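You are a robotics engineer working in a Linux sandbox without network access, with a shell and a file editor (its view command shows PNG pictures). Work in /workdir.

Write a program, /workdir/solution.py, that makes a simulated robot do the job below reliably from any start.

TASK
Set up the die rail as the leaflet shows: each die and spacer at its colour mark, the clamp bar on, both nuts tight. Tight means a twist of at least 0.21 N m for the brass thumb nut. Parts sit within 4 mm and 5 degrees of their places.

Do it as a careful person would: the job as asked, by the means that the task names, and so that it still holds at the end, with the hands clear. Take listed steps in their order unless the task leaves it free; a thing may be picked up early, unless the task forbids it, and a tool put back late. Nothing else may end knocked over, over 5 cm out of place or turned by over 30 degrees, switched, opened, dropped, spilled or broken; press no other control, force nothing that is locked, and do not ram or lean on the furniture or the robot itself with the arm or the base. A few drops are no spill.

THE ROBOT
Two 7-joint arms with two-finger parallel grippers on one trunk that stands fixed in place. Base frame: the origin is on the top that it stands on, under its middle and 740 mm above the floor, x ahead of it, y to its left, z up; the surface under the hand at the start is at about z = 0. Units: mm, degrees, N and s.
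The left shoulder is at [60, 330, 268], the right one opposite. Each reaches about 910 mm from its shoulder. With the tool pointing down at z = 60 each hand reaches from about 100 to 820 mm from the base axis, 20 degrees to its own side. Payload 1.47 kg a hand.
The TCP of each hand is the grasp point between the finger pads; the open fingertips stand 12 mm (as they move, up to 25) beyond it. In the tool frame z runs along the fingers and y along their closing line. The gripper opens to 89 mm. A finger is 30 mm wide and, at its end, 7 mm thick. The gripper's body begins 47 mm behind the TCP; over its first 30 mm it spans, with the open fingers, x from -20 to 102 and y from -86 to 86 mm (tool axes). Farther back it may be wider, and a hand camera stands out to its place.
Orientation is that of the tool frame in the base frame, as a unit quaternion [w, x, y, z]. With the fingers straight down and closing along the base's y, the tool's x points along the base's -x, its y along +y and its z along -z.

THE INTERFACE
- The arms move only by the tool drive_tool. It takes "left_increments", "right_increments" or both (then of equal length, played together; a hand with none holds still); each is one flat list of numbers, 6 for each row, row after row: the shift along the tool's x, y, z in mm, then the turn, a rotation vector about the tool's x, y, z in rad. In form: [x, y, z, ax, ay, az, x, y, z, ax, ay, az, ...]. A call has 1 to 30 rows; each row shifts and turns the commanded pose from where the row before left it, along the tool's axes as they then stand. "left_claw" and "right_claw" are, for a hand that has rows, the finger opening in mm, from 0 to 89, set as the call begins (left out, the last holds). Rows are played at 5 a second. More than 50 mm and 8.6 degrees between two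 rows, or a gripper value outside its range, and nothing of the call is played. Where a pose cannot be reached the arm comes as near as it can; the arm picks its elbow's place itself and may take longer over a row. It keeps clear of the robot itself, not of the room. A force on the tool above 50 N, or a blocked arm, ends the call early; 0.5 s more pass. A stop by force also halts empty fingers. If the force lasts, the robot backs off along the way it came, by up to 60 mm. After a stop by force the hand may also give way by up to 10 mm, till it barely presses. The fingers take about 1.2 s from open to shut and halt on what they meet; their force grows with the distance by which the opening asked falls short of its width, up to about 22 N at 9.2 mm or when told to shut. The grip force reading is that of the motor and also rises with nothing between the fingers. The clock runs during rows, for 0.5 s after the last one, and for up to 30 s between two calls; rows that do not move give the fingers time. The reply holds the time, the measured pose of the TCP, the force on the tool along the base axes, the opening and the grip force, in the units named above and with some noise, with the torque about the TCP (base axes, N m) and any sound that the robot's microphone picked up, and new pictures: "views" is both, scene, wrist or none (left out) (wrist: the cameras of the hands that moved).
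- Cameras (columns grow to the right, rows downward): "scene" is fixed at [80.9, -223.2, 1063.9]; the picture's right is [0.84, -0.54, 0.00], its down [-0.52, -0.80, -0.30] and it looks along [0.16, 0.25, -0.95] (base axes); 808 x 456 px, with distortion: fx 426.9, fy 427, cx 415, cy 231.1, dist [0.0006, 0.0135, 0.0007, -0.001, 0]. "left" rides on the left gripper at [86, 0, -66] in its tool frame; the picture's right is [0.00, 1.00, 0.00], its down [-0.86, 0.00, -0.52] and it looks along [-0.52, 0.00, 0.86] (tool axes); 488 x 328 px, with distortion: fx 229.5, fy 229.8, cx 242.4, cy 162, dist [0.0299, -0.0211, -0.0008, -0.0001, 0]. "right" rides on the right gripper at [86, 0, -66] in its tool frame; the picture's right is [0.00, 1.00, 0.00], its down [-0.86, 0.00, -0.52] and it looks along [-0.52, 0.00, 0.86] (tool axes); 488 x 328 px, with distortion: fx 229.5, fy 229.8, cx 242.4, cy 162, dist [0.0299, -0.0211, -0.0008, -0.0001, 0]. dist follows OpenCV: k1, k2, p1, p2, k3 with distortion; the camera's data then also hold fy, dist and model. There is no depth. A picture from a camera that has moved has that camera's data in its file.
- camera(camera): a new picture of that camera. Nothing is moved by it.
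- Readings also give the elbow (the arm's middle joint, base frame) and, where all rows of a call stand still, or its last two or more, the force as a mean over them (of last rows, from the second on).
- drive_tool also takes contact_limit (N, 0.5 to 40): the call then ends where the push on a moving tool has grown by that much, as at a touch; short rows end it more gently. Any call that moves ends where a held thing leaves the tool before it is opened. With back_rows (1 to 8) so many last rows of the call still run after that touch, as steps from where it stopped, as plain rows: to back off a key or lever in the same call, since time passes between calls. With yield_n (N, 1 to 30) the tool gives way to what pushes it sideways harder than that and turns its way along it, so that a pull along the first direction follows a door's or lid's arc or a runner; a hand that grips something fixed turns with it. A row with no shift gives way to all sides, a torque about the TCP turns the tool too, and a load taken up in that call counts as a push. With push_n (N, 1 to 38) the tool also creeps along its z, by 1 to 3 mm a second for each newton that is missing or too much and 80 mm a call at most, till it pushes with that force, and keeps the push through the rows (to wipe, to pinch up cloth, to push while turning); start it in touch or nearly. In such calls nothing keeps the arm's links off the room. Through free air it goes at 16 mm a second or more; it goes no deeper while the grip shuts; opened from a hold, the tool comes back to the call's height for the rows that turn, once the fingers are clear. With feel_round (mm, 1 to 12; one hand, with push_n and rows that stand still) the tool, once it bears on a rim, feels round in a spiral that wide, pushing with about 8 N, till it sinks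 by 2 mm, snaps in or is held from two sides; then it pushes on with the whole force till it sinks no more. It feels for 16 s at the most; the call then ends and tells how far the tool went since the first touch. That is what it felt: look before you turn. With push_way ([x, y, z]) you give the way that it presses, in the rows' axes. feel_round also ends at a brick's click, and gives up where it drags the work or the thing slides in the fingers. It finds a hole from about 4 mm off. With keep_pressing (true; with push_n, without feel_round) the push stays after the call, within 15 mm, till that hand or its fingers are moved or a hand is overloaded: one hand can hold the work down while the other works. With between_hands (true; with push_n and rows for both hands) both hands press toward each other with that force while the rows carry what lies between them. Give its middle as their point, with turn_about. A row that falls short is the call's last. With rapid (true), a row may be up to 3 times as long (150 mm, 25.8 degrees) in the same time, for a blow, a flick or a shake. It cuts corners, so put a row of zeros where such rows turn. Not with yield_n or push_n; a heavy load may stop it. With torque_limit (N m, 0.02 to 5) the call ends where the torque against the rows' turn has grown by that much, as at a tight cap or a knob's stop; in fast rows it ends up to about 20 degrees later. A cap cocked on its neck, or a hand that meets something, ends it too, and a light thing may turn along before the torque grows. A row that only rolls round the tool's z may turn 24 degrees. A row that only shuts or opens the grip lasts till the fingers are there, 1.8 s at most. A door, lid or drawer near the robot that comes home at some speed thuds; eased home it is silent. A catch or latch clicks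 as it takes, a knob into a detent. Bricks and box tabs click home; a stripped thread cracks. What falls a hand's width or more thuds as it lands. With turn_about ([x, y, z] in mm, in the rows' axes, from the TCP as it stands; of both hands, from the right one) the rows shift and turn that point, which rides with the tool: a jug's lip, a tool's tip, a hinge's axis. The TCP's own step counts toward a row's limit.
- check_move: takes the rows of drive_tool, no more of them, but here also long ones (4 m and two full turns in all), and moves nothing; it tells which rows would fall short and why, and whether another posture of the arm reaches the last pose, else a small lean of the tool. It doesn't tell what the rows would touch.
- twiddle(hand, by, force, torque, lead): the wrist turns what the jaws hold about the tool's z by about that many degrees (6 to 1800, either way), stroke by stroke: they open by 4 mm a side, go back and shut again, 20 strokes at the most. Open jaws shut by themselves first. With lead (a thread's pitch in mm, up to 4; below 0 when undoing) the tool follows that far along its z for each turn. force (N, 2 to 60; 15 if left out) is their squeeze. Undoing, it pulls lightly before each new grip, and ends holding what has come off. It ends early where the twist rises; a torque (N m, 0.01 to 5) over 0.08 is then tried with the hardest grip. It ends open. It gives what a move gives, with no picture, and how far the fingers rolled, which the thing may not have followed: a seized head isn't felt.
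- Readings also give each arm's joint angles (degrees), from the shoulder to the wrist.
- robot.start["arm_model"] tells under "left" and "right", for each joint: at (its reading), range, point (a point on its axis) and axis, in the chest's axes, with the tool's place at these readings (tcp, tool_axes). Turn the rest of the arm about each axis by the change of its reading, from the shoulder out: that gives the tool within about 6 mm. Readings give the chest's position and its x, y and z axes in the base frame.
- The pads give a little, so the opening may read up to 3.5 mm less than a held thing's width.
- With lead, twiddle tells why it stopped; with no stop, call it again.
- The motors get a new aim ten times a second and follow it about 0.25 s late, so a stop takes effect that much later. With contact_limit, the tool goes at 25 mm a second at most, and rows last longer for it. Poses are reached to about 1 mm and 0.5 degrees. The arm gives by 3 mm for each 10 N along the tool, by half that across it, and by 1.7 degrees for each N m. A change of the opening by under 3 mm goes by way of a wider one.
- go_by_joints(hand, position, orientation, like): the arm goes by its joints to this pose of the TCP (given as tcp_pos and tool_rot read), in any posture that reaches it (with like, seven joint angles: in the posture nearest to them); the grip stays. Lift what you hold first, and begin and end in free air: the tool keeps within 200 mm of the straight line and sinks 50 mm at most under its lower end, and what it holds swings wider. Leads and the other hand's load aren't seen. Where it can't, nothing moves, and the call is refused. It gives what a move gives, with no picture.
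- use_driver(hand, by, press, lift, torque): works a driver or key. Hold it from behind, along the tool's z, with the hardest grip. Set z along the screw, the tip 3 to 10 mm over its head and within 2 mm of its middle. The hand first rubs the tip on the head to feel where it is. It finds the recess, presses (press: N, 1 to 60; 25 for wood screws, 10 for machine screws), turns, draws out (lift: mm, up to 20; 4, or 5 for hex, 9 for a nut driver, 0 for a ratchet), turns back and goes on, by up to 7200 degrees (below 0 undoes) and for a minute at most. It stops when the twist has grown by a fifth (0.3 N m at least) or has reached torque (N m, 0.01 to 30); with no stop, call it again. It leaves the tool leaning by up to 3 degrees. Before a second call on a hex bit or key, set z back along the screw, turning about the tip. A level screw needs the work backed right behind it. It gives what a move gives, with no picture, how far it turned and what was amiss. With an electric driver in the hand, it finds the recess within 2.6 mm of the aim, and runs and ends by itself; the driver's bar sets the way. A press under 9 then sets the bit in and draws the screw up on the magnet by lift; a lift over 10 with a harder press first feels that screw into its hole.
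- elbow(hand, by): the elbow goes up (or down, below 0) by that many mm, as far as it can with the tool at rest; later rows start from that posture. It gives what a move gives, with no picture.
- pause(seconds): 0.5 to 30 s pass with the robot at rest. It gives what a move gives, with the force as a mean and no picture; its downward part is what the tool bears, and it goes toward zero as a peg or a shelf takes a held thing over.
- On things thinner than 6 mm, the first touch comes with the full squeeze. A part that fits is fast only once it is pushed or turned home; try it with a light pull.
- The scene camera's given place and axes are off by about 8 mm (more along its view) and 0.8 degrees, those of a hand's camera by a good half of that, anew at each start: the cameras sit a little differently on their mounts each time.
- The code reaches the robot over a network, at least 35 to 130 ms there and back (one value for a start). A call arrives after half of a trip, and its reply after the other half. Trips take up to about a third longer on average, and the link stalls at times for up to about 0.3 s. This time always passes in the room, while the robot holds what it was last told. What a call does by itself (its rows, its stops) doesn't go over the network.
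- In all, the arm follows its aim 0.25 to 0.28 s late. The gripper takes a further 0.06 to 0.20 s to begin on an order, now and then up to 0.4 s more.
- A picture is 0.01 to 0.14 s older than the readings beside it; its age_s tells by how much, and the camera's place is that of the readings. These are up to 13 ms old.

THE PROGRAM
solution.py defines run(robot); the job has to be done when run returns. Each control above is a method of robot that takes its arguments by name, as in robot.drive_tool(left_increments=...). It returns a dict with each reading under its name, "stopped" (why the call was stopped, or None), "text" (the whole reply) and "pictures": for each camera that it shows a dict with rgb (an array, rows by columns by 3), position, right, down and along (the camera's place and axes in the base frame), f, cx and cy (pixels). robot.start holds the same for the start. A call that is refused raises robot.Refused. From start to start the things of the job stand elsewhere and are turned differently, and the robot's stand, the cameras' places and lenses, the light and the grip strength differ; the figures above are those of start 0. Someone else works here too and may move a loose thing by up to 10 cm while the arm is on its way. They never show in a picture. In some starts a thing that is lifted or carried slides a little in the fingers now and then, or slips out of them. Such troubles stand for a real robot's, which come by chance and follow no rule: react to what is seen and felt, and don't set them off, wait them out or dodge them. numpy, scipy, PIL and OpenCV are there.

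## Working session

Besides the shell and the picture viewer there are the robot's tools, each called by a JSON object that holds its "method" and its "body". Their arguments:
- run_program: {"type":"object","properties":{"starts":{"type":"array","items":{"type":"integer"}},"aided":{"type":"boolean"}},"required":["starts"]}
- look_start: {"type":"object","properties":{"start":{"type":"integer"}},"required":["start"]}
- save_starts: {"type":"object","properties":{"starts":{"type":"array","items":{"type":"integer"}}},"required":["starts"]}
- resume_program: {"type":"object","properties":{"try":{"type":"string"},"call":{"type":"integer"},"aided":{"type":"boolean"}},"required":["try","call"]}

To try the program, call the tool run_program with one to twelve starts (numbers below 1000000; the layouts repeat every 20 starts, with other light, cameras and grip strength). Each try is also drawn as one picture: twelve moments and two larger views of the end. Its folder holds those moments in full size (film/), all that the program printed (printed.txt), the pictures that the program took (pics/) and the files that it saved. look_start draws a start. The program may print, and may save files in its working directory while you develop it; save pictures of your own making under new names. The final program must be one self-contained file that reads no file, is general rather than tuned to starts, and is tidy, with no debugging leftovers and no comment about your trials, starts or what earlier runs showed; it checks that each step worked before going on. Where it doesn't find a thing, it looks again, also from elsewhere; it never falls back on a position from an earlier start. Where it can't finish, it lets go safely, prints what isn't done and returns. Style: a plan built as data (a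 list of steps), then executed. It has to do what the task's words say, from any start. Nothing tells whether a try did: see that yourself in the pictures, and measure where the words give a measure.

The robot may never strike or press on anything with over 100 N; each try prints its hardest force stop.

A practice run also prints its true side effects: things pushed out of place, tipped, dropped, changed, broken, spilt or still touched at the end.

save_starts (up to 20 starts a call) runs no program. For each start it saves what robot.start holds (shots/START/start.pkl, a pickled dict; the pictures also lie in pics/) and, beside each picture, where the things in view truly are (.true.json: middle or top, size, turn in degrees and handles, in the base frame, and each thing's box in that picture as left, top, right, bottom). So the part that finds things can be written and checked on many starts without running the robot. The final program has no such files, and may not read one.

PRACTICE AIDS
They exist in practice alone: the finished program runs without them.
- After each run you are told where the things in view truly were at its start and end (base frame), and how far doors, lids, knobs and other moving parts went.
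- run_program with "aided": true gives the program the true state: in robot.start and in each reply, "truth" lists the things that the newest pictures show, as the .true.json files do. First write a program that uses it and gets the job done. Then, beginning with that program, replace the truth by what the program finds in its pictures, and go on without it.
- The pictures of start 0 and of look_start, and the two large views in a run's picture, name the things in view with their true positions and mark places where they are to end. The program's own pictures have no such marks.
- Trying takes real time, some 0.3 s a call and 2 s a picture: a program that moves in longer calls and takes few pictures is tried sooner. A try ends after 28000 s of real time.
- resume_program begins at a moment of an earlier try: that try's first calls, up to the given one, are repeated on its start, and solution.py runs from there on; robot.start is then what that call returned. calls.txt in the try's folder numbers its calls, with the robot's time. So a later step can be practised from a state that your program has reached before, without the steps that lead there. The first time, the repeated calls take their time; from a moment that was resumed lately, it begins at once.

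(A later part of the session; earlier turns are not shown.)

```bash
cd /workdir; cat src/h_hands.py; cat src/b_arms.py
```

```text
# ---------------------------------------------------------------- picking and placing

class Handler(Planner):
    """Picks things up, carries them and puts them down."""

    def hover(self, arm, goal, joints):
        self.travel(arm, goal, arm.chain.solve(goal[None], joints)[0][0])

    def take(self, way):
        arm, thing, opening = way.arm, way.thing, way.openings[0]
        self.failed.append((arm, thing.pose @ way.grip))
        self.hover(arm, raised(backed(thing.pose @ way.grip), gripper(WIDE).cloud), way.joints[0])
        arm.move(backed(thing.pose @ way.grip), 5.0, claw=opening, contact_limit=6)
        view = self.snap(arm)
        self.check_round(view, thing)
        basis = np.eye(6) if thing.views else ON_TABLE
        thing.pose = settled(thing.shape, self.evidence((*thing.views, view), thing).polish(thing.pose, basis))
        tool = thing.pose @ way.grip
        arm.move(tool, 5.0, contact_limit=6)
        missed_by = apply(inv(tool), arm.pose[:3, 3]) * (1, 0, 1)
        arm.set_claw(0)
        if not way.width - 5 < arm.opening < way.width + 2.5:
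            self.forget(thing)
            raise Trouble(f"the fingers did not close on the {thing.name} as expected")
        arm.load, arm.hold, arm.width = thing, shift(-missed_by) @ inv(way.grip), way.width
        thing.fitted = False
        arm.move(shift(0, 0, 15) @ tool, 3.0, contact_limit=18)
        arm.move(raised(tool, arm.cloud()), 15.0, may_fall_short=True)
        self.failed.pop()
        self.see_load(arm)

    def see_load(self, arm):
        """Look how the load lies in the fingers. Between the pads it can only swivel and slide, most likely down."""
        thing, view = arm.load, self.snap(arm)
        evidence, tool, pose = self.evidence([view], thing), arm.pose, arm.pose @ arm.hold
        closing, pads = tool[:3, 1], apply(tool, 15 * Z)
        sideways = unit(np.cross(Z, closing))
        basis = np.array([[*closing, 0, 0, 0], [0, 0, 0, *sideways], [0, 0, 0, *np.cross(sideways, closing)]])
        best, swivel = np.zeros(3), 56 if thing is self.bar else 24
        for blur, steps in ((1.2, grid(range(-swivel, swivel + 1, 4), range(-8, 9, 2), range(-3, 17))),
                            (0.7, grid(range(-3, 4), np.linspace(-1.5, 1.5, 7), np.linspace(-1.2, 1.2, 9)))):
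            steps += best
            poses = nudge(pose, steps @ basis, pads)
            _, colours, edges = evidence.terms(poses, blur, 400)
            scores = (3 * edges + 0.5 * colours) * norm(apply(poses, thing.shape.middle) - view.eye, axis=1) ** 1.5
            best = steps[(scores * np.exp(-abs(steps) @ (0.02, 0.06, 0.01))).argmax()]
        if (abs(best) > (3, 2, 2)).any():
            pose = nudge(pose, best @ basis, pads)
        if thing is self.bar:
            pose = evidence.climb(pose[None], np.full(6, 2.0), basis=np.r_[pose[:3, 2], 0, 0, 0][None])[0][0]
        arm.hold = inv(tool) @ pose

    def carry(self, way):
        """Bring the load over its goal and check that it can be let down there."""
        arm = way.arm
        self.failed.append((arm, way.goal @ way.grip))
        self.hover(arm, raised(way.goal @ inv(arm.hold), arm.cloud()), way.joints[1])
        self.failed.pop()
        self.see_load(arm)
        if self.site_room(way.thing, (way.goal @ inv(arm.hold))[None], way.width)[1][0] < 0:
            raise Trouble(f"the {way.thing.name} has slid too far in the fingers")

    def height_over(self, arm, goal, usual):
        """How high the load is over a goal. If that is more than usual, the load may have slid and is looked at."""
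        if (arm.pose @ arm.hold - goal)[2, 3] > usual:
            self.see_load(arm)
        return (arm.pose @ arm.hold - goal)[2, 3]

    def let_down(self, arm, goal, force=4, free=13):
        """Lower the load until it bears on something; tells how far above the goal that is."""
        tool = goal @ inv(arm.hold)
        if arm.aim[2, 3] < tool[2, 3] + free or not arm.glide(shift(0, 0, free) @ tool, 5.0, contact_limit=5):
            arm.glide(shift(0, 0, -9) @ tool, 1.0, contact_limit=force)
        return self.height_over(arm, goal, 3.5)

    def unload(self, arm):
        """Note that the load is no longer held, and stays where it is."""
        thing, arm.load = arm.load, None
        thing.pose, thing.views = arm.pose @ arm.hold, ()
        return thing

    def withdraw(self, arm, opening):
        """Open the fingers this far, draw them back, and rise."""
        tool = arm.pose
        arm.set_claw(opening)
        arm.move(backed(tool), 5.0, may_fall_short=True, contact_limit=8)
        arm.move(raised(arm.aim, gripper(WIDE).cloud), may_fall_short=True, claw=WIDE)

    def let_go(self, way):
        self.unload(way.arm)
        self.withdraw(way.arm, way.openings[1])

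    def put_on_table(self, way):
        arm, thing = way.arm, way.thing
        self.carry(way)
        if self.let_down(arm, way.goal) > 6:
            self.failed.append((arm, way.goal @ way.grip))
            raise Trouble(f"the {thing.name} met something on its way down")
        self.let_go(way)
        self.forget(thing)
        self.identify(apply(way.goal, thing.shape.middle), thing)
        self.search()

    def fetch(self, shape, goal, **limits):
        """Bring a thing of this shape over a goal, by way of the table if it has to be turned or handed over."""
        for turnovers in range(4):
            for arm in self.arms:
                self.park(arm)
            loose = [thing for thing in self.known() if thing.shape is shape and not thing.fitted]
            thing = min(loose, key=lambda thing: norm(thing.middle - goal[:3, 3]))
            direct, by_table = self.plan(thing, goal @ shape.twins, **limits), None
            if not direct or (direct.cost > AWKWARD and not turnovers and thing in self.small):
                by_table = self.plan_turnover(thing, goal)
            if direct and not (by_table and by_table.cost < direct.cost):
                self.take(direct)
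                self.carry(direct)
                return direct
            if not by_table:
                self.forget(thing)
                raise Trouble(f"no grip on the {thing.name}")
            self.take(by_table)
            self.put_on_table(by_table)
        raise Trouble(f"the {thing.name} could not be brought into a useful grip")

    def free_hands(self):
        """After a trouble: bring the hands up and clear, and put down what they still hold."""
        for arm in self.arms:
            if arm.load and arm.has_lost_load():
                path = apply(arm.chain.tool(np.linspace(arm.joints_before, arm.joints, 20)), arm.hold[:3, 3])
                self.forget(self.unload(arm), path)
            arm.aim = arm.pose
            if apply(arm.pose, arm.cloud())[:, 2].min() < CRUISE - 5:
                if arm.load:
                    arm.move(raised(arm.pose, arm.cloud()), 4.0, may_fall_short=True, contact_limit=25)
                else:
                    self.withdraw(arm, arm.opening + 8 * (arm.claw == 0))
            if arm.load:
                self.put_on_table(self.plan_set_down(arm))
            elif arm.claw < WIDE:
                arm.set_claw(WIDE)

    def put_down_here(self):
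        """The last resort: lower what is still held until it bears on something, and let go."""
        for arm in self.arms:
            if arm.load:
                arm.aim, height = arm.pose, apply(arm.pose, arm.cloud())[:, 2].min()
                arm.glide(shift(0, 0, -height - 5) @ arm.aim, 4.0, contact_limit=4)
                self.unload(arm)
                self.withdraw(arm, arm.opening + 10)
# ---------------------------------------------------------------- arms

MOUNT = frame(np.transpose([(0, 1, 0), (-0.8559, 0, -0.5172), (-0.5172, 0, 0.8559)]), (86.4, 0, -66.1))
DOWN = turn(Y, 180)
WIDE, PAD, PAD_LENGTH = 89, 15.5, 41.0
JOINT_MARGINS = np.array([8, 8, 8, 3, 8, 8, 8])
POSTURES = np.array([(0, 0, 0, 110, 0, 70, 0), (-25, 0, 35, 110, 0, 70, 0), (25, 0, -35, 110, 0, 70, 0),
                     (-45, 10, 70, 110, 0, 70, 0), (45, 10, -70, 110, 0, 70, 0)], float)


def fingertip(opening):
    """How far the fingertips stand beyond the TCP; the fingers swing on links 55 mm long."""
    return np.sqrt(55 ** 2 - (opening / 2 - 9) ** 2) - 30


@lru_cache(None)
def gripper(opening):
    """The hand in the tool frame, at a whole number of mm of opening."""
    y, z = opening / 2, fingertip(opening)
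    knee_y, knee_z = np.interp(opening, (24, WIDE), (64, 86)), np.interp(opening, (24, WIDE), (-42, -64))
    fingers, links = [], []
    for s in (-1, 1):
        fingers += [box(-PAD, PAD, s * y, s * (y + 7), z - PAD_LENGTH, z, "any"),
                    box(-9, 9, s * (y + 7), s * (y + 12.5), z - PAD_LENGTH, z - 8, "any")]
        links.append(Solid([(s * (y + 2), z - 40), (s * (y + 19), z - 40), (s * knee_y, knee_z + 5),
                            (s * knee_y, knee_z - 10), (s * 40, -100), (s * 10, -60)], -13, 13, "any", 0))
    body = [Solid([(-22, -47), (22, -47), (38, -85), (38, -150), (-38, -150), (-38, -85)], -52, 52, "any", 1),
            box(-56, -38, -16, 16, -122, -84, "any"), peg(0, 0, 52, -185, -150, "any", 8),
            Solid([(38, -100), (84, -60), (104, -66), (112, -90), (92, -112), (38, -135)], -22, 22, "any", 1)]
    shape = Shape(fingers + links + body, 16.0)
    shape.cloud = np.vstack([solid.cloud(6.0 if solid in fingers else 16.0) for solid in shape.solids])
    return shape


def aiming(target, yaw, pitch, distance):
    """Tool poses from which the hand's camera has the target in the middle of its picture."""
    camera = turn(Z, yaw) @ turn(Y, -np.asarray(pitch)) @ DOWN @ frame(MOUNT[:3, :3])
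    return shift(target) @ camera @ shift(-np.asarray(distance, float)[..., None] * Z) @ inv(MOUNT)


class Chain:
    """The joints of one arm, described at their zero readings, with balls that enclose its links."""

    def __init__(self, model, chest):
        self.limits = np.transpose(model["range"])
        self.axes, self.points = unit(np.array(model["axis"]) @ chest[:3, :3].T), apply(chest, np.array(model["point"]))
        back = self.links(-np.array(model["at"]))
        self.axes = np.einsum("jab,jb->ja", back[:, :3, :3], self.axes)
        self.points = apply(back, self.points[:, None])[:, 0]
        axes = Rotation.from_matrix(np.transpose(model["tool_axes"])).as_matrix()
        self.tip = back[-1] @ chest @ frame(axes, model["tcp"])
        shoulder, elbow, wrist, flange = self.points[[1, 3, 5, 6]]
        balls = ([(1, centre, 75) for centre in np.linspace(shoulder, self.points[2], 5)]
                 + [(3, centre, 70) for centre in np.linspace(elbow, wrist, 6)]
                 + [(5, flange - drop * self.tip[:3, 2], 50) for drop in (50, 90, 120)])
        self.ball_links, self.ball_centres, self.radii = map(np.array, zip(*balls))
        self.housing = shoulder + 12 * Z + np.outer((-53, 53), self.axes[1])    # the shoulder motor's two ends

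    def links(self, joints):
        axes = spin(joints[..., None] * self.axes)
        poses = frame(axes, self.points - (axes @ self.points[..., None])[..., 0])
        for i in range(1, 7):
            poses[..., i, :, :] = poses[..., i - 1, :, :] @ poses[..., i, :, :]
        return poses

    def tool(self, joints):
        return self.links(joints)[..., -1, :, :] @ self.tip

    def balls(self, joints):
        return apply(self.links(joints)[..., self.ball_links, :, :], self.ball_centres[:, None])[..., 0, :]

    def solve(self, goals, seeds, rounds=25):
        """Joint angles for each goal near its seed, and whether they reach it well inside the limits."""
        joints = np.array(np.broadcast_to(seeds, (len(goals), 7)))
        stiffness = np.array([1, 1, 0.1, 1, 1, 1, 1])
        for _ in range(rounds):
            links = self.links(joints)
            tool = links[:, -1] @ self.tip
            error = np.c_[goals[:, :3, 3] - tool[:, :3, 3], 3.5 * twist(goals @ inv(tool))]
            if abs(error).max() < 0.05:
                break
            axes = (links[..., :3, :3] @ self.axes[..., None])[..., 0]
            levers = tool[:, None, :3, 3] - apply(links, self.points[:, None])[:, :, 0]
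            rates = np.concatenate([np.radians(np.cross(axes, levers)), 3.5 * axes], -1) * stiffness[:, None]
            step = stiffness * (rates @ np.linalg.solve(rates.mT @ rates + 0.1 * np.eye(6), error[..., None]))[..., 0]
            joints += step * np.minimum(1, 25 / (abs(step).max(1, keepdims=True) + 1e-9))
        inside = ((joints > self.limits[0] + JOINT_MARGINS) & (joints < self.limits[1] - JOINT_MARGINS)).all(1)
        folded_onto_foot = (joints[:, 3] > 169) & (joints[:, 1] < -75)
        return joints, inside & ~folded_onto_foot & (norm(error, axis=1) < 1)

    def postures(self, goals):
        """Joint angles in several postures for each goal, plainest first, and which of them are valid."""
        seeds = np.tile(POSTURES, (len(goals), 1))
        goals = np.repeat(goals, len(POSTURES), 0)
        away = goals[:, :3, 3] - 200 * goals[:, :3, 2] - self.points[0]
        seeds[:, 0] += self.axes[0, 2] * np.degrees(np.arctan2(away[:, 1], away[:, 0]))
        seeds[:, 6] = twist(inv(self.tool(seeds)) @ goals)[:, 2] * np.sign(self.axes[6] @ self.tip[:3, 2])
        joints, valid = self.solve(goals, (self.solve(goals, seeds)[0] + 180) % 360 - 180, rounds=2)
        return joints.reshape(-1, len(POSTURES), 7), valid.reshape(-1, len(POSTURES))


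class Arm:
    """One arm's controls and readings."""

    def __init__(self, robot, side):
        self.robot, self.side = robot, side
        start = robot.start
        self.chain = Chain(start["arm_model"][side], frame(np.transpose(start["chest axes"]), start["chest position"]))
        self.reading = start
        self.aim = self.pose
        self.claw = WIDE
        outward = np.sign(self.chain.points[0, 1])
        self.rest_pose = shift(350, 630 * outward, 320) @ turn(Z, -130 * outward) @ DOWN
        self.rest_joints = self.chain.postures(self.rest_pose[None])[0][0, 0]
        self.mount = MOUNT
        self.joints_before = self.joints                    # as its last call began
        self.trail = []                                     # the joint angles at which its swings began
        self.load, self.hold, self.width = None, None, 0    # the held thing, its pose in the tool frame, its width

    def read(self, name):
        return np.array(self.reading[f"{self.side}_{name}"], float)

    @property
    def pose(self):
        return frame(Rotation.from_quat(self.read("tool_rot"), scalar_first=True).as_matrix(), self.read("tcp_pos"))

    @property
    def joints(self):
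        return self.read("joint angles")

    @property
    def opening(self):
        return float(self.read("grip_width"))

    def has_lost_load(self):
        return self.opening < self.width - 6

    def call(self, control, **arguments):
        """Run a control that may move the arm, and tell why it was stopped, if it was."""
        self.joints_before = self.joints
        try:
            self.reading = getattr(self.robot, control)(**arguments)
        except self.robot.Refused as refusal:
            raise Refusal(f"{control} was refused: {refusal}") from None
        if self.load and self.has_lost_load():
            raise Trouble(f"the {self.load.name} slipped out of the fingers")
        return self.reading["stopped"]

    def drive(self, rows, claw=None, **options):
        if claw is not None:
            self.claw = options[f"{self.side}_claw"] = float(np.clip(claw, 0, WIDE))
        stopped = self.call("drive_tool", **{f"{self.side}_increments": np.ravel(rows).tolist()}, **options)
        if stopped or "push_n" in options:
            self.aim = self.pose
        return stopped

    def rows(self, start, goal, step):
        """Equal rows along the straight line between two poses."""
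        move = inv(start) @ goal
        angles = twist(move)
        count = int(np.clip(np.ceil(max(norm(move[:3, 3]) / step, norm(angles) / 7)), 1, 28))
        return [np.r_[move[:3, 3] @ spin(angles * i / count), np.radians(angles)] / count for i in range(count)]

    def glide(self, goal, step=25.0, **options):
        """Go along a straight line; after a touch, the aim lies on that line, as far as the tool got."""
        start, steps = self.aim, difference(self.aim, goal)
        self.aim = goal
        stopped = self.drive(self.rows(start, goal, step) + [np.zeros(6)] * 2, **options)
        if stopped and "as was asked" in stopped:
            share = np.clip((self.pose - start)[:3, 3] @ steps[3:] / (steps[3:] @ steps[3:] + 1e-9), 0, 1)
            self.aim = nudge(start, share * steps, start[:3, 3])
        return stopped

    def move(self, goal, step=25.0, may_fall_short=False, **options):
        if self.glide(goal, step, **options):
            raise Trouble(f"the {self.side} hand met something")
        if norm(difference(self.pose, goal)) > 7:
            self.aim = self.pose
            if not may_fall_short:
                raise Trouble(f"the {self.side} hand fell short of its goal")

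    def may_reach(self, goal):
        """Whether the robot's own model allows a pose; it is asked only about poses near its body."""
        if norm(goal[:2, 3] - grid([60], [-330, 0, 330]), axis=1).min() > 250:
            return True
        move = inv(self.aim) @ goal
        row = np.r_[move[:3, 3], np.radians(twist(move))].tolist()
        return "no clear posture" not in self.robot.check_move(**{f"{self.side}_increments": row})["text"]

    def press(self, force, rows=np.zeros((8, 6)), **options):
        """Creep straight down until the hand pushes with this force."""
        return self.drive(rows, push_n=force, push_way=(-self.aim[2, :3]).tolist(), **options)

    def swing(self, joints, goal, splits=3):
        """Go straight in the joints. With a load, a swing that is refused as a whole is made in parts."""
        self.trail.append(self.joints)
        try:
            stopped = self.call("go_by_joints", hand=self.side, position=goal[:3, 3].tolist(), like=joints.tolist(),
                                orientation=Rotation.from_matrix(goal[:3, :3]).as_quat(scalar_first=True).tolist())
        except Refusal:
            if not (self.load and splits):
                raise
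            halfway = (self.joints + joints) / 2
            self.swing(halfway, self.chain.tool(halfway), splits - 1)
            self.swing(joints, goal, splits - 1)
            return
        self.aim = self.pose if stopped else goal
        if stopped:
            raise Trouble(f"the arm was stopped on its way: {stopped}")

    def set_claw(self, opening):
        self.drive(np.zeros((5, 6)), claw=opening)

    def picture(self):
        self.drive(np.zeros((1, 6)), views="wrist")
        return self.reading["pictures"][self.side]

    def cloud(self):
        """Points on the hand and on what it holds, in the tool frame."""
        hand = gripper(round(max(self.opening, 12))).cloud
        return np.vstack([hand, apply(self.hold, self.load.shape.cloud)]) if self.load else hand
```

```bash
cd /workdir; cat src/c_motion.py; cat src/g_grips.py
```

```text
# ---------------------------------------------------------------- motion

DETOURS = np.array([(0, 0, 70), (-40, 0, 160), (90, 0, 60), (-170, 0, 90), (30, 130, 110), (30, -130, 110)])
BODY_GIVES = 1.5, 14, 28        # the body's model is cautious, and the robot guards itself: a tight way may cut into it


class Mover:
    """Moves the arms clear of the things, the table, the robot and each other."""

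    def __init__(self, robot):
        self.arms = [Arm(robot, "left"), Arm(robot, "right")]
        self.trunk = Thing("trunk", TRUNK, np.eye(4))
        self.things = [self.trunk]

    def other(self, arm):
        return self.arms[arm is self.arms[0]]

    def known(self, *without):
        held = [arm.load for arm in self.arms]
        return [thing for thing in self.things if thing.pose is not None and thing not in held + list(without)]

    def obstacles(self, *without):
        """The known things, and the space in which the others may stand."""
        spaces = {TALL_THINGS if thing.shape is LEAFLET else LOW_THINGS for thing in self.things if thing.pose is None}
        return self.known(*without) + [Thing("unseen", space, np.eye(4)) for space in spaces]

    def hand_room(self, poses, cloud, *without, cap=25.0):
        """The clearance of points that ride with the tool, at each of its poses."""
        points = apply(poses, cloud)
        return np.minimum(clearance(self.obstacles(*without), points, cap=cap), points[..., 2].min(-1))

    def link_room(self, arm, joints):
        """The clearance of an arm's links from the things and the table."""
        balls, radii = arm.chain.balls(joints), arm.chain.radii
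        return np.minimum(clearance(self.obstacles(self.trunk), balls, radii), (balls[..., 2] - radii).min(-1))

    def body_room(self, arm, joints, cloud, as_is=False):
        """The clearance of an arm and its hand from the rest of the robot. An idle arm counts as parked."""
        other, radii = self.other(arm), arm.chain.radii
        beside = other.joints if as_is or other.load else other.rest_joints
        hand, tools = other.chain.tool(beside), arm.chain.tool(joints)
        things = [Thing("hand", gripper(round(max(other.opening, 12))), hand)]
        things += [replace(other.load, pose=hand @ other.hold)] if other.load else []
        balls, points = arm.chain.balls(joints), apply(tools, cloud[::5])
        theirs, housing = other.chain.balls(beside), apply(other.chain.links(beside)[0], other.chain.housing)

        def apart(one, one_radii, two, two_radii):
            gaps = norm(one[..., None, :] - two[..., None, :, :], axis=-1)
            return (gaps - np.reshape(one_radii, (-1, 1)) - two_radii).min((-1, -2))

        return np.min([clearance([self.trunk] + things, balls[..., 2:, :], radii[2:]), clearance(things, points),
                       apart(balls, radii, theirs, radii) - 20, apart(points, 0, theirs, radii),
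                       apart(balls, radii, housing, 82), apart(apply(tools, gripper(WIDE).corners), 0, housing, 82),
                       apart(points, 0, balls[..., :9, :], radii[:9] - 10),
                       apart(balls[..., 10:, :], radii[10:], balls[..., :3, :], radii[:3] - 10)], axis=0)

    def reach(self, arm, goals, cloud, onward=(), tightest=0):
        """The best joint angles for each goal and its onward poses, and their cost: infinite where there are none."""
        joints, valid = arm.chain.postures(goals)
        tightness = np.zeros(valid.shape)
        for poses in goals, *onward:
            if valid.any():
                there, reached = arm.chain.solve(poses[valid.nonzero()[0]], joints[valid])
                tightness[valid] = np.maximum(tightness[valid], 8 - self.body_room(arm, there, cloud))
                valid[valid] = reached & (self.link_room(arm, there) > 8) & (tightness[valid] <= tightest)
        strain = (abs(joints[..., 2]) / 40 + np.maximum(0, abs(joints[..., 6]) - 140) / 20 + tightness / 3
                  + np.maximum(0, joints[..., 3] - 160) / 8 + np.maximum(0, 40 - joints[..., 3]) / 10)
        cost = np.where(valid, strain + abs(joints - arm.joints).max(-1) / 300, np.inf)
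        best = np.arange(len(goals)), cost.argmin(1)
        return joints[best], cost[best]

    def sweep_is_clear(self, arm, start, end, cloud, give):
        """Whether the straight way in the joints is free; near its ends it may be as narrow as they are."""
        path = np.linspace(start, end, 3 + int(abs(end - start).max() / 3))
        tools = arm.chain.tool(path)
        places = tools[:, :3, 3]
        if (norm(np.cross(places - places[0], unit(places[-1] - places[0])), axis=1).max() > 150
                or places[:, 2].min() < places[[0, -1], 2].min() - 35):
            return False
        for room, wanted, slack in ((self.hand_room(tools, cloud), 20, 1.5), (self.link_room(arm, path), 8, 1.5),
                                    (self.body_room(arm, path, cloud, as_is=True), 8, give)):
            for i in 0, -1:
                wanted = np.minimum(wanted, room[i] - slack + 0.08 * norm(places - places[i], axis=1))
            if (room < wanted).any():
                return False
        return True

    def route(self, arm, joints, cloud):
        """The joint angles to pass on the shortest free way, if need be through higher, nearer or earlier poses."""
        if self.sweep_is_clear(arm, arm.joints, joints, cloud, BODY_GIVES[0]):
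            return []
        seeds = np.repeat([*np.linspace(arm.joints, joints, 4), arm.rest_joints], len(DETOURS), 0)
        vias, valid = arm.chain.solve(shift(np.resize(DETOURS, (len(seeds), 3))) @ arm.chain.tool(seeds), seeds)
        vias = np.array([*vias[valid], *arm.trail[-4:], arm.rest_joints])
        room = np.minimum(self.link_room(arm, vias), self.body_room(arm, vias, cloud, as_is=True))
        stops = np.array([arm.joints, joints, *vias[(self.hand_room(arm.chain.tool(vias), cloud) > 14) & (room > 6)]])
        for give in BODY_GIVES:
            lengths = 40 + norm(stops[:, None] - stops, axis=-1)
            is_clear = lru_cache(None)(lambda a, b: self.sweep_is_clear(arm, stops[a], stops[b], cloud, give))
            while (towards_goal := dijkstra(lengths, indices=1, return_predecessors=True)[1])[0] >= 0:
                route = [0]
                while route[-1] != 1:
                    route.append(towards_goal[route[-1]])
                blocked = next((leg for leg in itertools.pairwise(route) if not is_clear(*sorted(leg))), None)
                if not blocked:
                    return stops[route[1:-1]]
                lengths[blocked] = lengths[blocked[::-1]] = np.inf
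        raise Trouble(f"no clear way for the {arm.side} arm")

    def travel(self, arm, goal, joints):
        """Go to a pose in free air, once the other arm is out of the way."""
        if not self.other(arm).load and joints is not arm.rest_joints:
            self.park(self.other(arm))
        for via in self.route(arm, joints, arm.cloud()):
            arm.swing(via, arm.chain.tool(via))
        arm.swing(joints, goal)

    def go_to_one(self, arm, goals, costs):
        """Go to the cheapest of these poses that is free and in reach."""
        cloud = arm.cloud()
        order = [i for i in np.argsort(costs) if np.isfinite(costs[i])]
        for first in range(0, len(order), 16):
            batch = np.array(order[first:first + 16])
            batch = batch[self.hand_room(goals[batch], cloud) > 14]
            if not len(batch):
                continue
            joints, strain = self.reach(arm, goals[batch], cloud)
            for i in np.argsort(costs[batch] + strain)[:min(3, np.isfinite(strain).sum())]:
                try:
                    return self.travel(arm, goals[batch[i]], joints[i])
                except Trouble:
                    continue
        raise Trouble(f"the {arm.side} arm cannot get there")

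    def park(self, arm):
        if abs(arm.joints - arm.rest_joints).max() > 10:
            self.travel(arm, arm.rest_pose, arm.rest_joints)
# ---------------------------------------------------------------- grips

CRUISE = 92.0                   # the height at which hands and their loads are clear of the low things
AWKWARD = 12.0                  # the cost of a way that is worth avoiding
STEEPEST = 62.0                 # how far a hand may lean from the vertical


class Grips:
    """All the ways to pinch a shape: the tool's poses in its frame, the widths, and where the pads touch."""

    def __init__(self, shape):
        points, normals, areas, _ = shape.skin
        closings = [np.eye(4), turn(Z, 90), turn(X, 90)][:{NUT: 1, BAR: 2}.get(shape)]    # across, along, foot to top
        rows = []
        for closing, angle in itertools.product(closings, range(0, 360, 15)):
            axes = shift(shape.middle) @ closing @ turn(Y, angle) @ DOWN
            skin, cloud = apply(inv(axes), points), apply(inv(axes), shape.cloud)
            facing = abs(normals @ axes[:3, 1]) > 0.99
            for side, tip in grid(np.linspace(-10, 10, 9), range(-13, min(21, int(cloud[:, 2].min()) + 46), 3)):
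                half = abs(cloud[(abs(cloud[:, 0] - side) < PAD + 2.5) & (cloud[:, 2] < tip + 2.5), 1]).max(initial=0)
                touch = facing & (abs(skin[:, 0] - side) < PAD) & (skin[:, 2] < tip) & (abs(skin[:, 1]) > half - 0.5)
                area = areas[touch].sum() * (4 if shape in (NUT, BAR) else 1)
                if area > 260 and half < 33:
                    lever = np.average(skin[touch], 0, areas[touch])
                    rows += [(twin @ axes @ shift(side, 0, tip - fingertip(2 * half)), round(2 * half), lever, side,
                              500 / area + abs(side - lever[0]) / 12) for twin in shape.twins]
        self.poses, self.widths, self.levers, self.sides, self.costs = map(np.array, zip(*rows))
        self.shape = shape

    def costs_at(self, pose, steepest):
        """How awkward each grip is with the shape in this attitude; infinite if the hand meets the table."""
        tools = pose @ self.poses
        leans = 180 - lean(tools)
        torques = abs(np.cross(self.levers, tools[:, 2, :3])[:, 1]) * self.shape.radius / 400
        costs = np.where(leans < steepest, 3 * (leans / steepest) ** 2 + torques, np.inf)
        for width in np.unique(self.widths):
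            rows = np.flatnonzero((self.widths == width) & (leans < steepest))
            costs[rows[apply(tools[rows], gripper(width).corners)[..., 2].min(-1) < 2]] = np.inf
        return costs


grips_of = lru_cache(None)(Grips)


def backed(tool, by=45):
    return tool @ shift(0, 0, -by)


def raised(tool, cloud):
    """The pose straight above from which these points are at the cruising height."""
    return shift(np.maximum(15, CRUISE - apply(tool, cloud)[..., 2].min(-1))[..., None] * Z) @ tool


@dataclass
class Way:
    """How one arm takes a thing and brings it to a goal."""
    cost: float
    arm: Arm
    thing: Thing
    grip: np.ndarray            # the tool's pose in the thing's frame
    width: int
    goal: np.ndarray
    openings: tuple             # of the fingers, as they come and as they leave
    joints: tuple               # of the arm, at the thing and at the goal


class Planner(Scene):
    """Chooses grips, and places on the table where a part can be put down to be gripped anew."""

    def __init__(self, robot):
        super().__init__(robot)
        self.failed = []        # arms, and poses of their tools, where a try did not work

    def site_room(self, thing, tools, width):
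        """For each of the tool's poses at a thing: the fingers' best opening, and the clearance then."""
        def room_along(paths, opening):
            return self.hand_room(np.stack(paths, 1), gripper(opening).cloud, thing, cap=8.0).min(1)

        room = room_along([shift(0, 0, up) @ tools for up in (0, 12, 30, 60)], width)
        away = [backed(tools, by) for by in (0, 15, 30, 45)] + [shift(0, 0, 25) @ backed(tools)]
        spares = np.array([7, 11, 16])
        rooms = np.minimum(room, [room_along(away, width + spare) for spare in spares])
        best = np.minimum(rooms, spares[:, None] / 2 - 0.1 * rooms).argmax(0)
        return width + spares[best], np.minimum(rooms, spares[:, None] / 2)[best, range(len(tools))]

    def way_with(self, arms, thing, grip, width, goals, goal_costs):
        """The cheapest way with this grip, or None; and whether the hand has room for it at all."""
        tools = np.vstack([thing.pose[None], goals]) @ grip
        for sites in tools[:1], tools[1::1 + len(goals) // 16]:
            if min(self.hand_room(sites, gripper(opening).cloud, thing, cap=2.0).max()
                   for opening in (width + 7, width)) < 1.5:
                return None, False
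        for sites in tools[:1], tools:
            openings, room = self.site_room(thing, sites, width)
            if room[0] < 1.5:
                return None, False
        free = np.flatnonzero(room >= 1.5)
        if len(free) < 2:
            return None, False
        ways, cloud = [], gripper(width).cloud
        passed = np.array([tools[free], raised(backed(tools[free]), cloud), shift(0, 0, CRUISE) @ tools[free]])
        for arm in arms:
            if np.isinf(self.reach(arm, passed[0, :1], cloud, passed[1:, :1], tightest=24)[1][0]):
                continue
            joints, costs = self.reach(arm, passed[0], cloud, passed[1:], tightest=24)
            costs += np.r_[0, goal_costs][free] + 4 / room[free] + abs(joints - joints[0]).max(1) / 150
            for culprit, failed in self.failed:
                unlike = abs(tools[free] - failed)[:, :3]
                costs += (1 + 2 * (culprit is arm)) / np.exp(unlike[..., 3].max(1) / 30 + unlike[..., :3].max((1, 2)))
            i = 1 + costs[1:].argmin()
            if np.isfinite(costs[0] + costs[i]) and all(map(arm.may_reach, [*passed[::-1, 0], *passed[::-1, i]])):
                ways.append(Way(costs[0] + costs[i], arm, thing, grip, width, goals[free[i] - 1],
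                                tuple(openings[free[[0, i]]]), tuple(joints[[0, i]])))
        return min(ways, key=lambda way: way.cost, default=None), True

    def plan(self, thing, goals, goal_costs=None, steepest=STEEPEST, centred=False):
        """The best way to bring a thing to one of these poses, which differ only along the table; or None."""
        grips = grips_of(thing.shape)
        costs = grips.costs + grips.costs_at(thing.pose, STEEPEST) + grips.costs_at(goals[0], steepest)
        costs[centred & (grips.sides != 0)] = np.inf
        tools = thing.pose @ grips.poses
        goal_costs = np.zeros(len(goals)) if goal_costs is None else goal_costs
        ways, tried = [], np.zeros(len(costs))
        for i in np.argsort(costs)[:np.isfinite(costs).sum()]:
            if len(ways) == 10 or (ways and costs[i] + 1 > min(way.cost for way in ways)):
                break
            if tried[i] < 2:
                way, roomy = self.way_with(self.arms, thing, grips.poses[i], grips.widths[i], goals, goal_costs)
                tried[abs(tools[:, :3, :3] - tools[i, :3, :3]).max((1, 2)) < 0.01] += roomy * (1 if way else 2)
                ways += [replace(way, cost=way.cost + costs[i])] if way else []
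        return min(ways, key=lambda way: way.cost, default=None)

    def free_poses(self, thing, rest, arms):
        """Poses in a resting attitude on open stretches of the table in easy reach of these arms, and their costs."""
        others = self.known(thing, self.table)
        places = self.table_places(20, 20, border=45)
        places = places[places[:, 0] > 130]
        room = clearance(others, places[:, None] + grid([0], [0], [10, 60]), cap=130.0)
        distances = np.array([norm((places - arm.chain.points[0])[:, :2], axis=1) for arm in self.arms])
        strains = ((distances - 430) / 150) ** 2
        bother = ((130 - room) / 40 + norm(places - thing.middle, axis=1) / 300
                  + 5 * np.exp(-norm(places, axis=1) / 150) + np.maximum(0, 290 - distances.min(0)) / 25)
        costs, spots = bother + strains[[arm in arms for arm in self.arms]].sum(0), []
        for ranking in costs, costs, costs, *(bother + strains):
            if (room > 40).any():
                spots.append(np.where(room > 40, ranking, np.inf).argmin())
                room[norm(places - places[spots[-1]], axis=1) < 110] = 0
        yaws = np.arange(0, 360, 30)
        poses, costs = spread_out(rest[None], places[spots], yaws), np.repeat(costs[spots], len(yaws))
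        free = clearance(others, apply(poses, thing.shape.cloud)) > 15 if spots else []
        return poses[free], costs[free]

    def handiest(self, point):
        """The arm that works most easily at a point."""
        return min(self.arms, key=lambda arm: abs(norm((point - arm.chain.points[0])[:2]) - 465))

    def plan_turnover(self, thing, goal):
        """A way to put a part on the open table, nearer to upright or within reach of the arm that serves its goal."""
        taker, server = self.handiest(thing.middle), self.handiest(goal[:3, 3])
        for rest in thing.shape.stances:
            goals, costs = self.free_poses(thing, rest, [taker] if lean(thing.pose) > 20 else [taker, server])
            if len(goals) and (way := self.plan(thing, goals, costs)):
                return way

    def plan_set_down(self, arm):
        """A way to put an arm's load down on the open table, with the grip that it has."""
        thing = arm.load
        thing.pose = arm.pose @ arm.hold
        for rest in thing.shape.stances:
            goals, costs = self.free_poses(thing, rest, [arm])
            if len(goals) and (way := self.way_with([arm], thing, inv(arm.hold), arm.width, goals, costs)[0]):
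                return way
        raise Trouble(f"no place to put the {thing.name} down")
```

```bash
cd /workdir; cat src/f_scene.py; cat devrun.py; cat solution.py; cat ed.py; cat build.py
```

```text
# ---------------------------------------------------------------- finding the things

# For the left hand, mirrored for the right: (x, y, yaw, pitch) of looks at the table, and
# (x on the rail, yaw, pitch, distance) of looks at the rail.
TABLE_LOOKS = [(380, 520, -90, -25), (200, 360, -120, -22), (470, 200, -90, -28), (220, 60, -90, -25)]
RAIL_LOOKS = [(-70, -90, -5, 200), (-40, 180, -10, 230), (-20, 0, -15, 230)]
CONVINCING = 0.42               # a shape in its true pose agrees with the pictures better than this
UNMISTAKABLE = 0.65             # no wrong shape agrees this well, save the white die: its label looks like steel


class Scene(Mover):
    """Finds the things and keeps track of where they are."""

    def __init__(self, robot):
        super().__init__(robot)
        self.table, self.rail, self.bar = Thing("table", None), Thing("rail", RAIL), Thing("clamp bar", BAR)
        self.large = [self.bar, Thing("leaflet", LEAFLET), Thing("die block", BLOCK), Thing("die block", BLOCK),
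                      Thing("bar rest", REST)]
        self.small = [Thing("spacer" if colour == "black" else f"{colour} die", die_shape(colour, length))
                      for colour, length in sorted(ROW, key=lambda entry: -entry[1])]
        self.small += [Thing("thumb nut", NUT), Thing("thumb nut", NUT)]
        self.things += [self.table, self.rail] + self.large + self.small
        self.last_seen = {}

    def snap(self, arm):
        return View(arm, self.other(arm))

    def evidence(self, views, thing):
        return Evidence(views, thing.shape, self.known(thing))

    def table_places(self, step_x, step_y, border=10):
        (x0, y0, _), (x1, y1, _) = self.table.shape.hull.low + border, self.table.shape.hull.high - border
        return grid(np.arange(x0, x1, step_x), np.arange(y0, y1, step_y), [0])

    def look(self, arm, target, yaw, pitch, distance):
        """A list with the picture of a point from about this direction; empty if the arm cannot get there."""
        yaws, pitches, distances = grid(range(-180, 180, 15), [0, -12, 12, -24], [0, 50]).T
        try:
            self.go_to_one(arm, aiming(np.array(target, float), yaw + yaws, pitch + pitches, distance + distances),
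                           abs(yaws) / 30 + abs(pitches) / 12 + distances / 40)
        except Trouble:
            return []
        return [self.snap(arm)]

    def look_over_table(self, swerve=0):
        return [view for arm, s in zip(self.arms, (1, -1)) for x, y, yaw, pitch in TABLE_LOOKS[::s]
                for view in self.look(arm, (x, s * y, 0), s * (yaw + swerve), pitch, 420)]

    def look_closely(self, target, earlier=(), distance=190):
        """A picture of a point along a free line of sight, from another side than the earlier pictures."""
        yaws, pitches, further = grid(range(-180, 180, 15), [-3, -15, 9, -27], [0, 50]).T
        goals = aiming(target, yaws, pitches, distance + further)
        sights = unit((goals @ MOUNT)[:, :3, 3] - target)
        around = [thing for thing in self.known() if thing not in self.small or norm(thing.middle - target) > 15]
        costs = (abs(pitches + 3) / 12 + further / 40 + np.maximum(
            0, 15 - clearance(around, target + sights[:, None] * np.arange(25, 180, 10)[:, None])) / 6)
        for view in earlier:
            costs += 15 * np.maximum(0, sights @ unit(view.eye - target) - 0.64)
        for arm in sorted(self.arms, key=lambda arm: norm(arm.chain.points[0] - target)):
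            try:
                self.go_to_one(arm, goals, costs + norm(twist(goals @ inv(arm.pose)), axis=1) / 250)
                return self.snap(arm)
            except Trouble:
                continue
        raise Trouble("no hand gets a look at it")

    def look_round(self, target, distance=190):
        first = self.look_closely(target, (), distance)
        return first, self.look_closely(target, [first], distance)

    def survey(self):
        """Find the rail, calibrate the cameras on it, and find all else."""
        views = self.look_over_table(0 if self.rail.pose is None else 40)
        self.rail.pose = find_rail(views)
        if self.rail.pose is None:
            views += self.look_over_table(-40)
            self.rail.pose = find_rail(views)
        if self.rail.pose is None:
            raise Trouble("the rail's colour marks were not found")
        for arm, s in zip(self.arms[::-1], (-1, 1)):
            for x, yaw, pitch, distance in RAIL_LOOKS:
                views += self.look(arm, apply(self.rail.pose, np.array([s * x, -35, SEAT])), s * yaw, pitch, distance)
        calibrate(views, self.arms, self.rail, self.known(self.rail))
        self.table.shape, self.table.pose = find_table(views), np.eye(4)
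        self.find_missing(views)
        self.search()

    def missing(self, things=None):
        return [thing for thing in things or self.things if thing.pose is None]

    def forget(self, thing, path=None):
        """Note that a thing has to be looked for: near its last place, or along the path where it fell."""
        self.last_seen[thing] = (thing.middle[None] if path is None else path) * (1, 1, 0)
        thing.pose, thing.views, thing.fitted = None, (), False

    def search(self):
        """Find what is missing: first round the places where it was, then all over the table."""
        for thing in self.missing():
            if thing.pose is None and thing in self.last_seen:
                path = self.last_seen[thing]
                length = norm(np.diff(path, axis=0), axis=1).sum()
                spots = path[np.linspace(0, len(path) - 1, int(1.6 + length / 200)).astype(int)]
                views = []
                for spot in spots:
                    with suppress(Trouble):
                        views += self.look_round(spot, 300)
                if views:
                    self.find_missing(views, path)
        for swerve in (40, -40):
            if self.missing():
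                self.find_missing(self.look_over_table(swerve))
        if self.missing():
            raise Trouble("not found: " + ", ".join(thing.name for thing in self.missing()))

    def find_missing(self, views, near=None):
        """Pick out the missing things in pictures from afar; small parts and a strayed bar then get a close look."""
        for thing in self.missing(self.large):
            if thing is self.bar and thing in self.last_seen:
                continue
            evidence = self.evidence(views, thing)
            if near is None:
                places, yaws = self.table_places(11, 30), twist(self.rail.pose)[2] + np.arange(-24, 25, 6)
            else:
                places, yaws = near[0] + grid(range(-132, 133, 12), range(-132, 133, 12), [0]), np.arange(0, 360, 6)
            pose = find_large(evidence, places + 7 * Z * (thing is self.bar), yaws)
            if evidence.agreement(pose[None])[0] > CONVINCING:
                thing.pose = pose
        places = self.table_places(12, 12) + 4 * Z
        tall = [thing for thing in self.known() if thing.shape in (TRUNK, LEAFLET)]
        places = places[(clearance(tall, places[:, None] + grid([0], [-45, 0, 45], [30])) > 5) & (places[:, 0] > 10)]
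        bases = [thing for thing in self.known() if thing.fitted or thing not in self.small]
        for inside, top in (4, 10), (22, SEAT), (50, SEAT - TANG + DIE_TOP):
            places[clearance(bases, places[:, None] * (1, 1, 0) + inside * Z) < 0, 2] = top
        places = places if near is None else places[norm(places[:, None] - near, axis=2).min(1) < 220]
        for thing in self.missing(self.small + [self.bar]) * 3:
            if thing.pose is None:
                place = find_place(Evidence(views, KNOB if thing is self.bar else thing.shape, self.known()), places)
                places = places[norm((places - place)[:, :2], axis=1) > 20]
                self.identify(place, thing)

    def identify(self, place, guess):
        """Look closely at a place, and note which part lies there, if any: a missing one, or a die that was moved."""
        try:
            views = self.look_round(place, 250 if guess is self.bar else 190)
        except Trouble:
            return
        rivals = self.missing(self.small) + [thing for thing in self.small if "die" in thing.name]
        candidates, matches = {}, []
        for thing in [guess] + (rivals if guess in self.small else []):
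            if not thing.fitted:
                candidates.setdefault(thing.shape, thing)
        for thing in candidates.values():
            evidence = self.evidence(views, thing)
            pose, merit = (find_bar if thing is self.bar else find_attitude)(evidence, place)
            matches.append((merit, evidence.conviction(pose), thing, settled(thing.shape, evidence.polish(pose))))
            if evidence.agreement(pose[None])[0] > UNMISTAKABLE and "white" not in thing.shape.skin[3]:
                break
        _, conviction, thing, pose = max(matches, key=lambda match: match[0])
        if conviction > CONVINCING:
            thing.pose, thing.views = pose, views

    def is_gone(self, thing, view):
        """Whether a picture that shows enough of a thing's place shows it gone from there."""
        area, colours, _ = self.evidence([view], thing).terms(thing.pose[None], 0.7, 600)[:, 0]
        return area > 0.15 * thing.shape.skin[2].sum() and colours < -0.05 * area

    def has_drifted(self, thing, view):
        evidence = self.evidence([view], thing)
        poses, scores = evidence.climb(thing.pose[None], np.array([0, 0, 5, 4, 4, 0]), basis=ON_TABLE)
        drift = norm(apply(poses[0], thing.shape.corners) - apply(thing.pose, thing.shape.corners), axis=1).mean()
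        return drift > 3 and scores[0] > 1.15 * evidence.score(thing.pose[None])[0]

    def check_round(self, view, target):
        """Make sure that a thing and the loose things round it are still where they were seen."""
        moved = [thing for thing in self.known() if thing in self.large + self.small and not thing.fitted
                 and clearance([thing], target.middle[None], cap=131.0) < 130
                 and (self.is_gone(thing, view) or thing is target and self.has_drifted(thing, view))]
        for thing in moved:
            self.forget(thing)
        if moved:
            raise Trouble("no longer in its place: " + ", ".join(thing.name for thing in moved))
"""Development only: run the job with logging, checkpoints and comparison with the truth."""
import sys,os,pickle,time,traceback,glob,json; sys.path.insert(0,'/workdir')
import core
from core import *
import rec
np.set_printoptions(precision=2,suppress=True,linewidth=200)
SHAPES={'bar':BAR,'nut':NUT,'rail':RAIL,'block':BLOCK,'rest':REST,'leaf':LEAFLET,'trunk':TRUNK,**{c:die_shape(c,l) for c,l in ROW}}
class P(pickle.Pickler):
    def persistent_id(s,o):
        if isinstance(o,rec.Rec): return 'robot'
        if isinstance(o,Shape):
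            for k,v in SHAPES.items():
                if v is o: return k
class U(pickle.Unpickler):
    def persistent_load(s,k): return s.robot if k=='robot' else SHAPES[k]
def save(job,name):
    for t in job.things:
        for v in t.views: v.__dict__.pop('tints',None)
    with open(name,'wb') as f: P(f).dump(job.__dict__)
def restore(name,robot,cls):
    with open(name,'rb') as f: u=U(f); u.robot=robot; d=u.load()
    job=cls.__new__(cls); job.__dict__.update(d); job.r=robot
    return job
def shape_of(name):
    if 'marked' in name: return SHAPES[name.split('-')[0]]
    return {'gap spacer':SHAPES['black'],'brass thumb nut':NUT,'clamp bar':BAR,'bar rest':REST,'die block':BLOCK,'leaflet':LEAFLET}.get(name)
TRUST=True
class Dev(Job):
    def __init__(s,r): s.r=r; super().__init__(r)
    def vs(s,thing,pose=None):
        pose=thing.pose if pose is None else pose
        if pose is None: return thing.name+' ?'
        m=apply(pose,thing.shape.middle); y=np.degrees(np.arctan2(pose[1,0],pose[0,0])); txt='%s at %s yaw %.1f lean %.1f'%(thing.name,m.round(1),y,lean(pose))
        c=[t for t in s.r.truth if shape_of(t['name']) is thing.shape]
        if c: t=min(c,key=lambda t:norm(m-t['centre'])); txt+=' | err %s dyaw %.1f tilt %s'%((m-t['centre']).round(1),(y-t['yaw']+90)%180-90,t['tilt'])
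        return txt
    def snap(s,arm):
        v=super().snap(arm); s.lastview=v; return v
    def identify(s,place,guess):
        before=s.missing(); super().identify(place,guess); new=[t for t in before if t.pose is not None]
        s.r.p('IDENT',place.round(),guess.name,'->',[s.vs(t) for t in new])
    def is_gone(s,thing,view):
        m=super().is_gone(thing,view); ev=s.evidence([view],thing); a,c,e=ev.terms(thing.pose[None],.7,600)[:,0]
        if m or (a>.15*thing.shape.skin[2].sum() and c<.35*a): s.r.p('GONE' if m else 'weak',s.vs(thing),'area %.2f vote %.2f'%(a/thing.shape.skin[2].sum(),c/(a+1)))
        return m
    def has_drifted(s,thing,view):
        m=super().has_drifted(thing,view)
        if m: s.r.p('DRIFTED',s.vs(thing))
        return m
    def take(s,w):
        s.r.p('TAKE',s.vs(w.thing),'%s c%.1f w%d open%s lean %d>%d g%s'%(w.arm.side,w.cost,w.width,np.array(w.openings),180-lean(w.thing.pose@w.grip),180-lean(w.goal@w.grip),(w.grip[:3,3]+w.grip[:3,2]*fingertip(w.width)).round(1)),'goal',w.goal[:3,3]); super().take(w)
    def keep_hand(s,arm,view,tag):
        c=[t for t in s.r.truth if shape_of(t['name']) is arm.load.shape]; m=apply(arm.pose@arm.hold,arm.load.shape.middle)
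        t=min(c,key=lambda t:norm(m-t['centre'])) if c else None
        view.__dict__.pop('tints',None)
        with open('hand_%d_%s.pkl'%(s.r.n,tag),'wb') as f: P(f).dump(dict(view=view,hold=arm.hold,tool=arm.pose,thing=replace(arm.load,views=()),others=[replace(k,views=()) for k in s.known()],truth=t,width=arm.opening))
    def see_load(s,arm):
        h=arm.hold; super().see_load(arm); h2=arm.hold; arm.hold=h; s.keep_hand(arm,s.lastview,'x'); arm.hold=h2; m=arm.load.shape.middle
        ch=norm(h-h2)>1e-6
        s.r.p('SLID rot %s shift %s'%(twist(h2@inv(h)),apply(h2,m)-apply(h,m)) if ch else 'held',s.vs(arm.load,arm.pose@arm.hold))
    def offset_of(s,thing,arm,axis):
        n=s.r.n; m=super().offset_of(thing,arm,axis)
        s.r.p('OFFSET %.1f%s'%(m,' SECOND LOOK' if s.r.n>n+1 else ''),s.vs(thing)); return m
    def let_down(s,arm,goal,*a,**k):
        h=super().let_down(arm,goal,*a,**k); s.r.p('DOWN %.1f'%h,'in rail',(inv(s.rail.pose)@arm.pose@arm.hold)[:3,3]); return h
def play(robot,resume=None,first=0,last=99,cls=None,recover=False):
    cls=cls or Dev
    r=rec.Rec(robot); job=restore(resume,r,cls) if resume else cls(r)
    if resume:
        for a in job.arms: a.reading=robot.start
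        r.n=int(resume.split('_')[-1][:-4])
    for number,(words,name,args) in list(enumerate(PLAN))[first:last]:
        r.p('STEP',name,args,number)
        for attempt in range(ATTEMPTS):
            try:
                if attempt or recover: recover=False; job.recover()
                getattr(job,name)(*args); break
            except Trouble as e:
                r.p('TROUBLE',e,[f.name for f in traceback.extract_tb(e.__traceback__)][1:]); print(number,name,args,'trouble:',e); save(job,'fail%d_%d.pkl'%(number,r.n))
            except Exception as e:
                r.p('CRASH',traceback.format_exc()[-1200:]); print('CRASH',name,args,e); save(job,'fail%d_%d.pkl'%(number,r.n)); return job
        else: print('GAVE UP'); r.p('GAVE UP'); return job
        save(job,'ck%d_%d.pkl'%(number+1,r.n))
        if name=='seat': t=job.row[-1]; r.p('SEATED',job.on_rail(t.pose)-(MARKS[args[0]],0,14),job.vs(t))
        if name=='survey':
            for t in job.large: r.p(job.vs(t))
    print('done',round(time.time()-r.t0)); r.p('DONE'); return job

def resumed(robot,f):
    r=rec.Rec(robot); job=restore(f,r,Dev); r.n=int(f.split('_')[-1][:-4])
    for a in job.arms: a.reading=robot.start
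    return job

class Dropper(Dev):
    """Practice of the recovery: lets go of chosen loads on their way."""
    drops={}
    def carry(s,way):
        key=('bar' if way.thing is s.bar else 'nut%d'%len(s.nuts) if way.thing.shape is NUT else len(s.row))
        s.pending=s.drops.pop(key,None)
        if isinstance(s.pending,list): s.drops[key]=s.pending[1:] or None; s.pending=s.pending[0]
        super().carry(way)
    def travel(s,arm,goal,joints):
        share=getattr(s,'pending',None)
        if share is None or not arm.load: return super().travel(arm,goal,joints)
        s.pending=None; s.park(s.other(arm)); vias=list(s.route(arm,joints,arm.cloud()))
        for via in vias: arm.swing(via,arm.chain.tool(via))
        start=arm.joints; mid=start+share*(joints-start)
        if share>0: arm.swing(mid,arm.chain.tool(mid))
        s.r.p('INJECT drop',arm.load.name,share,arm.pose[:3,3])
        k=arm.side
        s.r.drive_tool(**{k+'_increments':[0.]*18,k+'_claw':arm.opening+8}); arm.reading=s.r.drive_tool(**{k+'_increments':[0.]*30,k+'_claw':0.})
        thing,arm.load=arm.load,None
        if share<1: arm.swing(joints,goal)
        arm.load=thing; arm.joints_before=start
        raise Trouble('the %s slipped out of the fingers'%thing.name)
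def play_drops(robot,keys,**k):
    seed=int(os.getcwd().split('start')[-1].split('_')[0]); g=np.random.default_rng(seed)
    Dropper.drops={(int(g.integers(8)) if key=='die' else key):float(g.choice([0,.3,.6,.8,.9,1.])) for key in keys}
    print(Dropper.drops); return play(robot,cls=Dropper,**k)
import sys; sys.path.insert(0,'/workdir')
from devrun import *
def run(robot):
    r=rec.Rec(robot); job=Dev(r); L,R=job.arms
    job.park(R); job.park(L)
    q=np.array([63.7,23.2,1.1,103.6,-0.4,53.2,94.6]); R.swing(q,R.chain.tool(q))
    R.move(shift(0,0,-50)@R.aim,claw=30)
    def show(t,s): print(t,s,R.joints,R.read('elbow'),R.pose[:3,3],R.reading['text'].split('\n')[0][:100])
    for _ in range(2):
        for a in (80,50,30): show('turn',R.glide(R.aim@turn(Z,a),7))
        R.aim=R.pose; p=R.pose
        show('up',R.glide(shift(0,0,45)@R.aim,5,contact_limit=8)); R.aim=R.pose
        if _: show('elbow up',R.call('elbow',hand='right',by=110))
        show('back',R.glide(p@turn(Z,-120),7))
        if _: show('elbow up',R.call('elbow',hand='right',by=110))
        R.aim=R.pose
        show('up',R.glide(shift(0,0,45)@R.aim,5))
        R.swing(q,R.chain.tool(q)); R.move(shift(0,0,-50)@R.aim)
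def sub(f,a,b):
    f='/workdir/'+f; s=open(f).read(); assert s.count(a)==1,(f,a,s.count(a)); open(f,'w').write(s.replace(a,b))
def between(f,a,b,new):
    f='/workdir/'+f; s=open(f).read(); assert s.count(a)==1,(f,a,s.count(a)); i=s.index(a); j=s.index(b,i+len(a)) if b else len(s); open(f,'w').write(s[:i]+new+s[j:])
A,B,C,D,E,F,G,H,I=['src/%s.py'%n for n in 'a_shapes b_arms c_motion d_views e_match f_scene g_grips h_hands i_job'.split()]
import glob,sys
def source():
    return "\n\n".join(open(f).read() for f in sorted(glob.glob('/workdir/src/[a-z]_*.py')))
if __name__=='__main__':
    s=source(); open('/workdir/core.py','w').write(s)
    if 'final' in sys.argv: open('/workdir/solution.py','w').write(s)
    print(len(s.splitlines()),'lines; longest',max(map(len,s.splitlines())))
```

```bash
cd /workdir; grep -n "twiddle" -A1 runs/039_start50/log.txt | cut -c1-420 | head -60; cat rec.py
```

```text
"""Development only: a recording stand-in for the robot."""
import pickle,time,numpy as np
class Rec:
    def __init__(s,robot):
        s.robot=robot; s.start=robot.start; s.Refused=robot.Refused; s.n=0; s.checks=0
        s.log=open('log.txt','w'); s.f=open('rec.pkl','wb'); pickle.dump(('start',{},robot.start),s.f); s.t0=time.time()
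        s.truth=[]; s.note(robot.start); s.last=time.time()
    def note(s,r):
        for t in r.get('truth') or []:
            s.truth=[u for u in s.truth if not(u['name']==t['name'] and (np.linalg.norm(np.subtract(u['centre'],t['centre']))<15 or t['name'] not in('gap spacer','brass thumb nut','die block')))]+[t]
    def p(s,*a): print(*a,file=s.log,flush=True)
    def __getattr__(s,name):
        def call(**kw):
            t=time.time(); think=t-s.last
            h=kw.get('hand') or ('left' if 'left_increments' in kw else 'right')
            short={k:(np.round(np.reshape(v,(-1,6)).sum(0)*[1,1,1,57.3,57.3,57.3],1).tolist() if 'increments' in k else np.round(v,1).tolist() if k in('position',) else v) for k,v in kw.items() if k not in('hand','orientation','like')}
            short=' '.join('%s=%s'%(k.replace('_increments',''),v) for k,v in short.items())
            try: r=getattr(s.robot,name)(**kw)
            except s.Refused as e:
                s.p('   REFUSED',name,h,short,e,np.round(kw.get('like',0))); pickle.dump((name,kw,str(e)),s.f); s.last=time.time(); raise
            if name=='check_move': s.last=time.time(); s.n+=1; s.checks+=1; return r
            s.n+=1; pickle.dump((name,kw,r),s.f); s.f.flush(); s.note(r); s.last=time.time()
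            if 't' in r:
                extra=r['text'].split('\n')[0][:300] if name=='twiddle' or 'push_n' in kw else ''
                dj=np.round(abs(np.subtract(r[h+'_joint angles'],kw['like'])).max()) if 'like' in kw else ''
                s.p('  %d t%.0f [%.1f+%.1f] %s %s %s -> %s F%s w%s g%s %s %s %s'%(s.n,r['t'],think,s.last-t,name[:5],h[0],short,r[h+'_tcp_pos'],r[h+'_ft_force'],r[h+'_grip_width'],r[h+'_grip_force'],dj,r['stopped'] or '',extra))
            return r
        return call
def load(path):
    out=[]
    with open(path,'rb') as f:
        while True:
            try: out.append(pickle.load(f))
            except EOFError: return out
```

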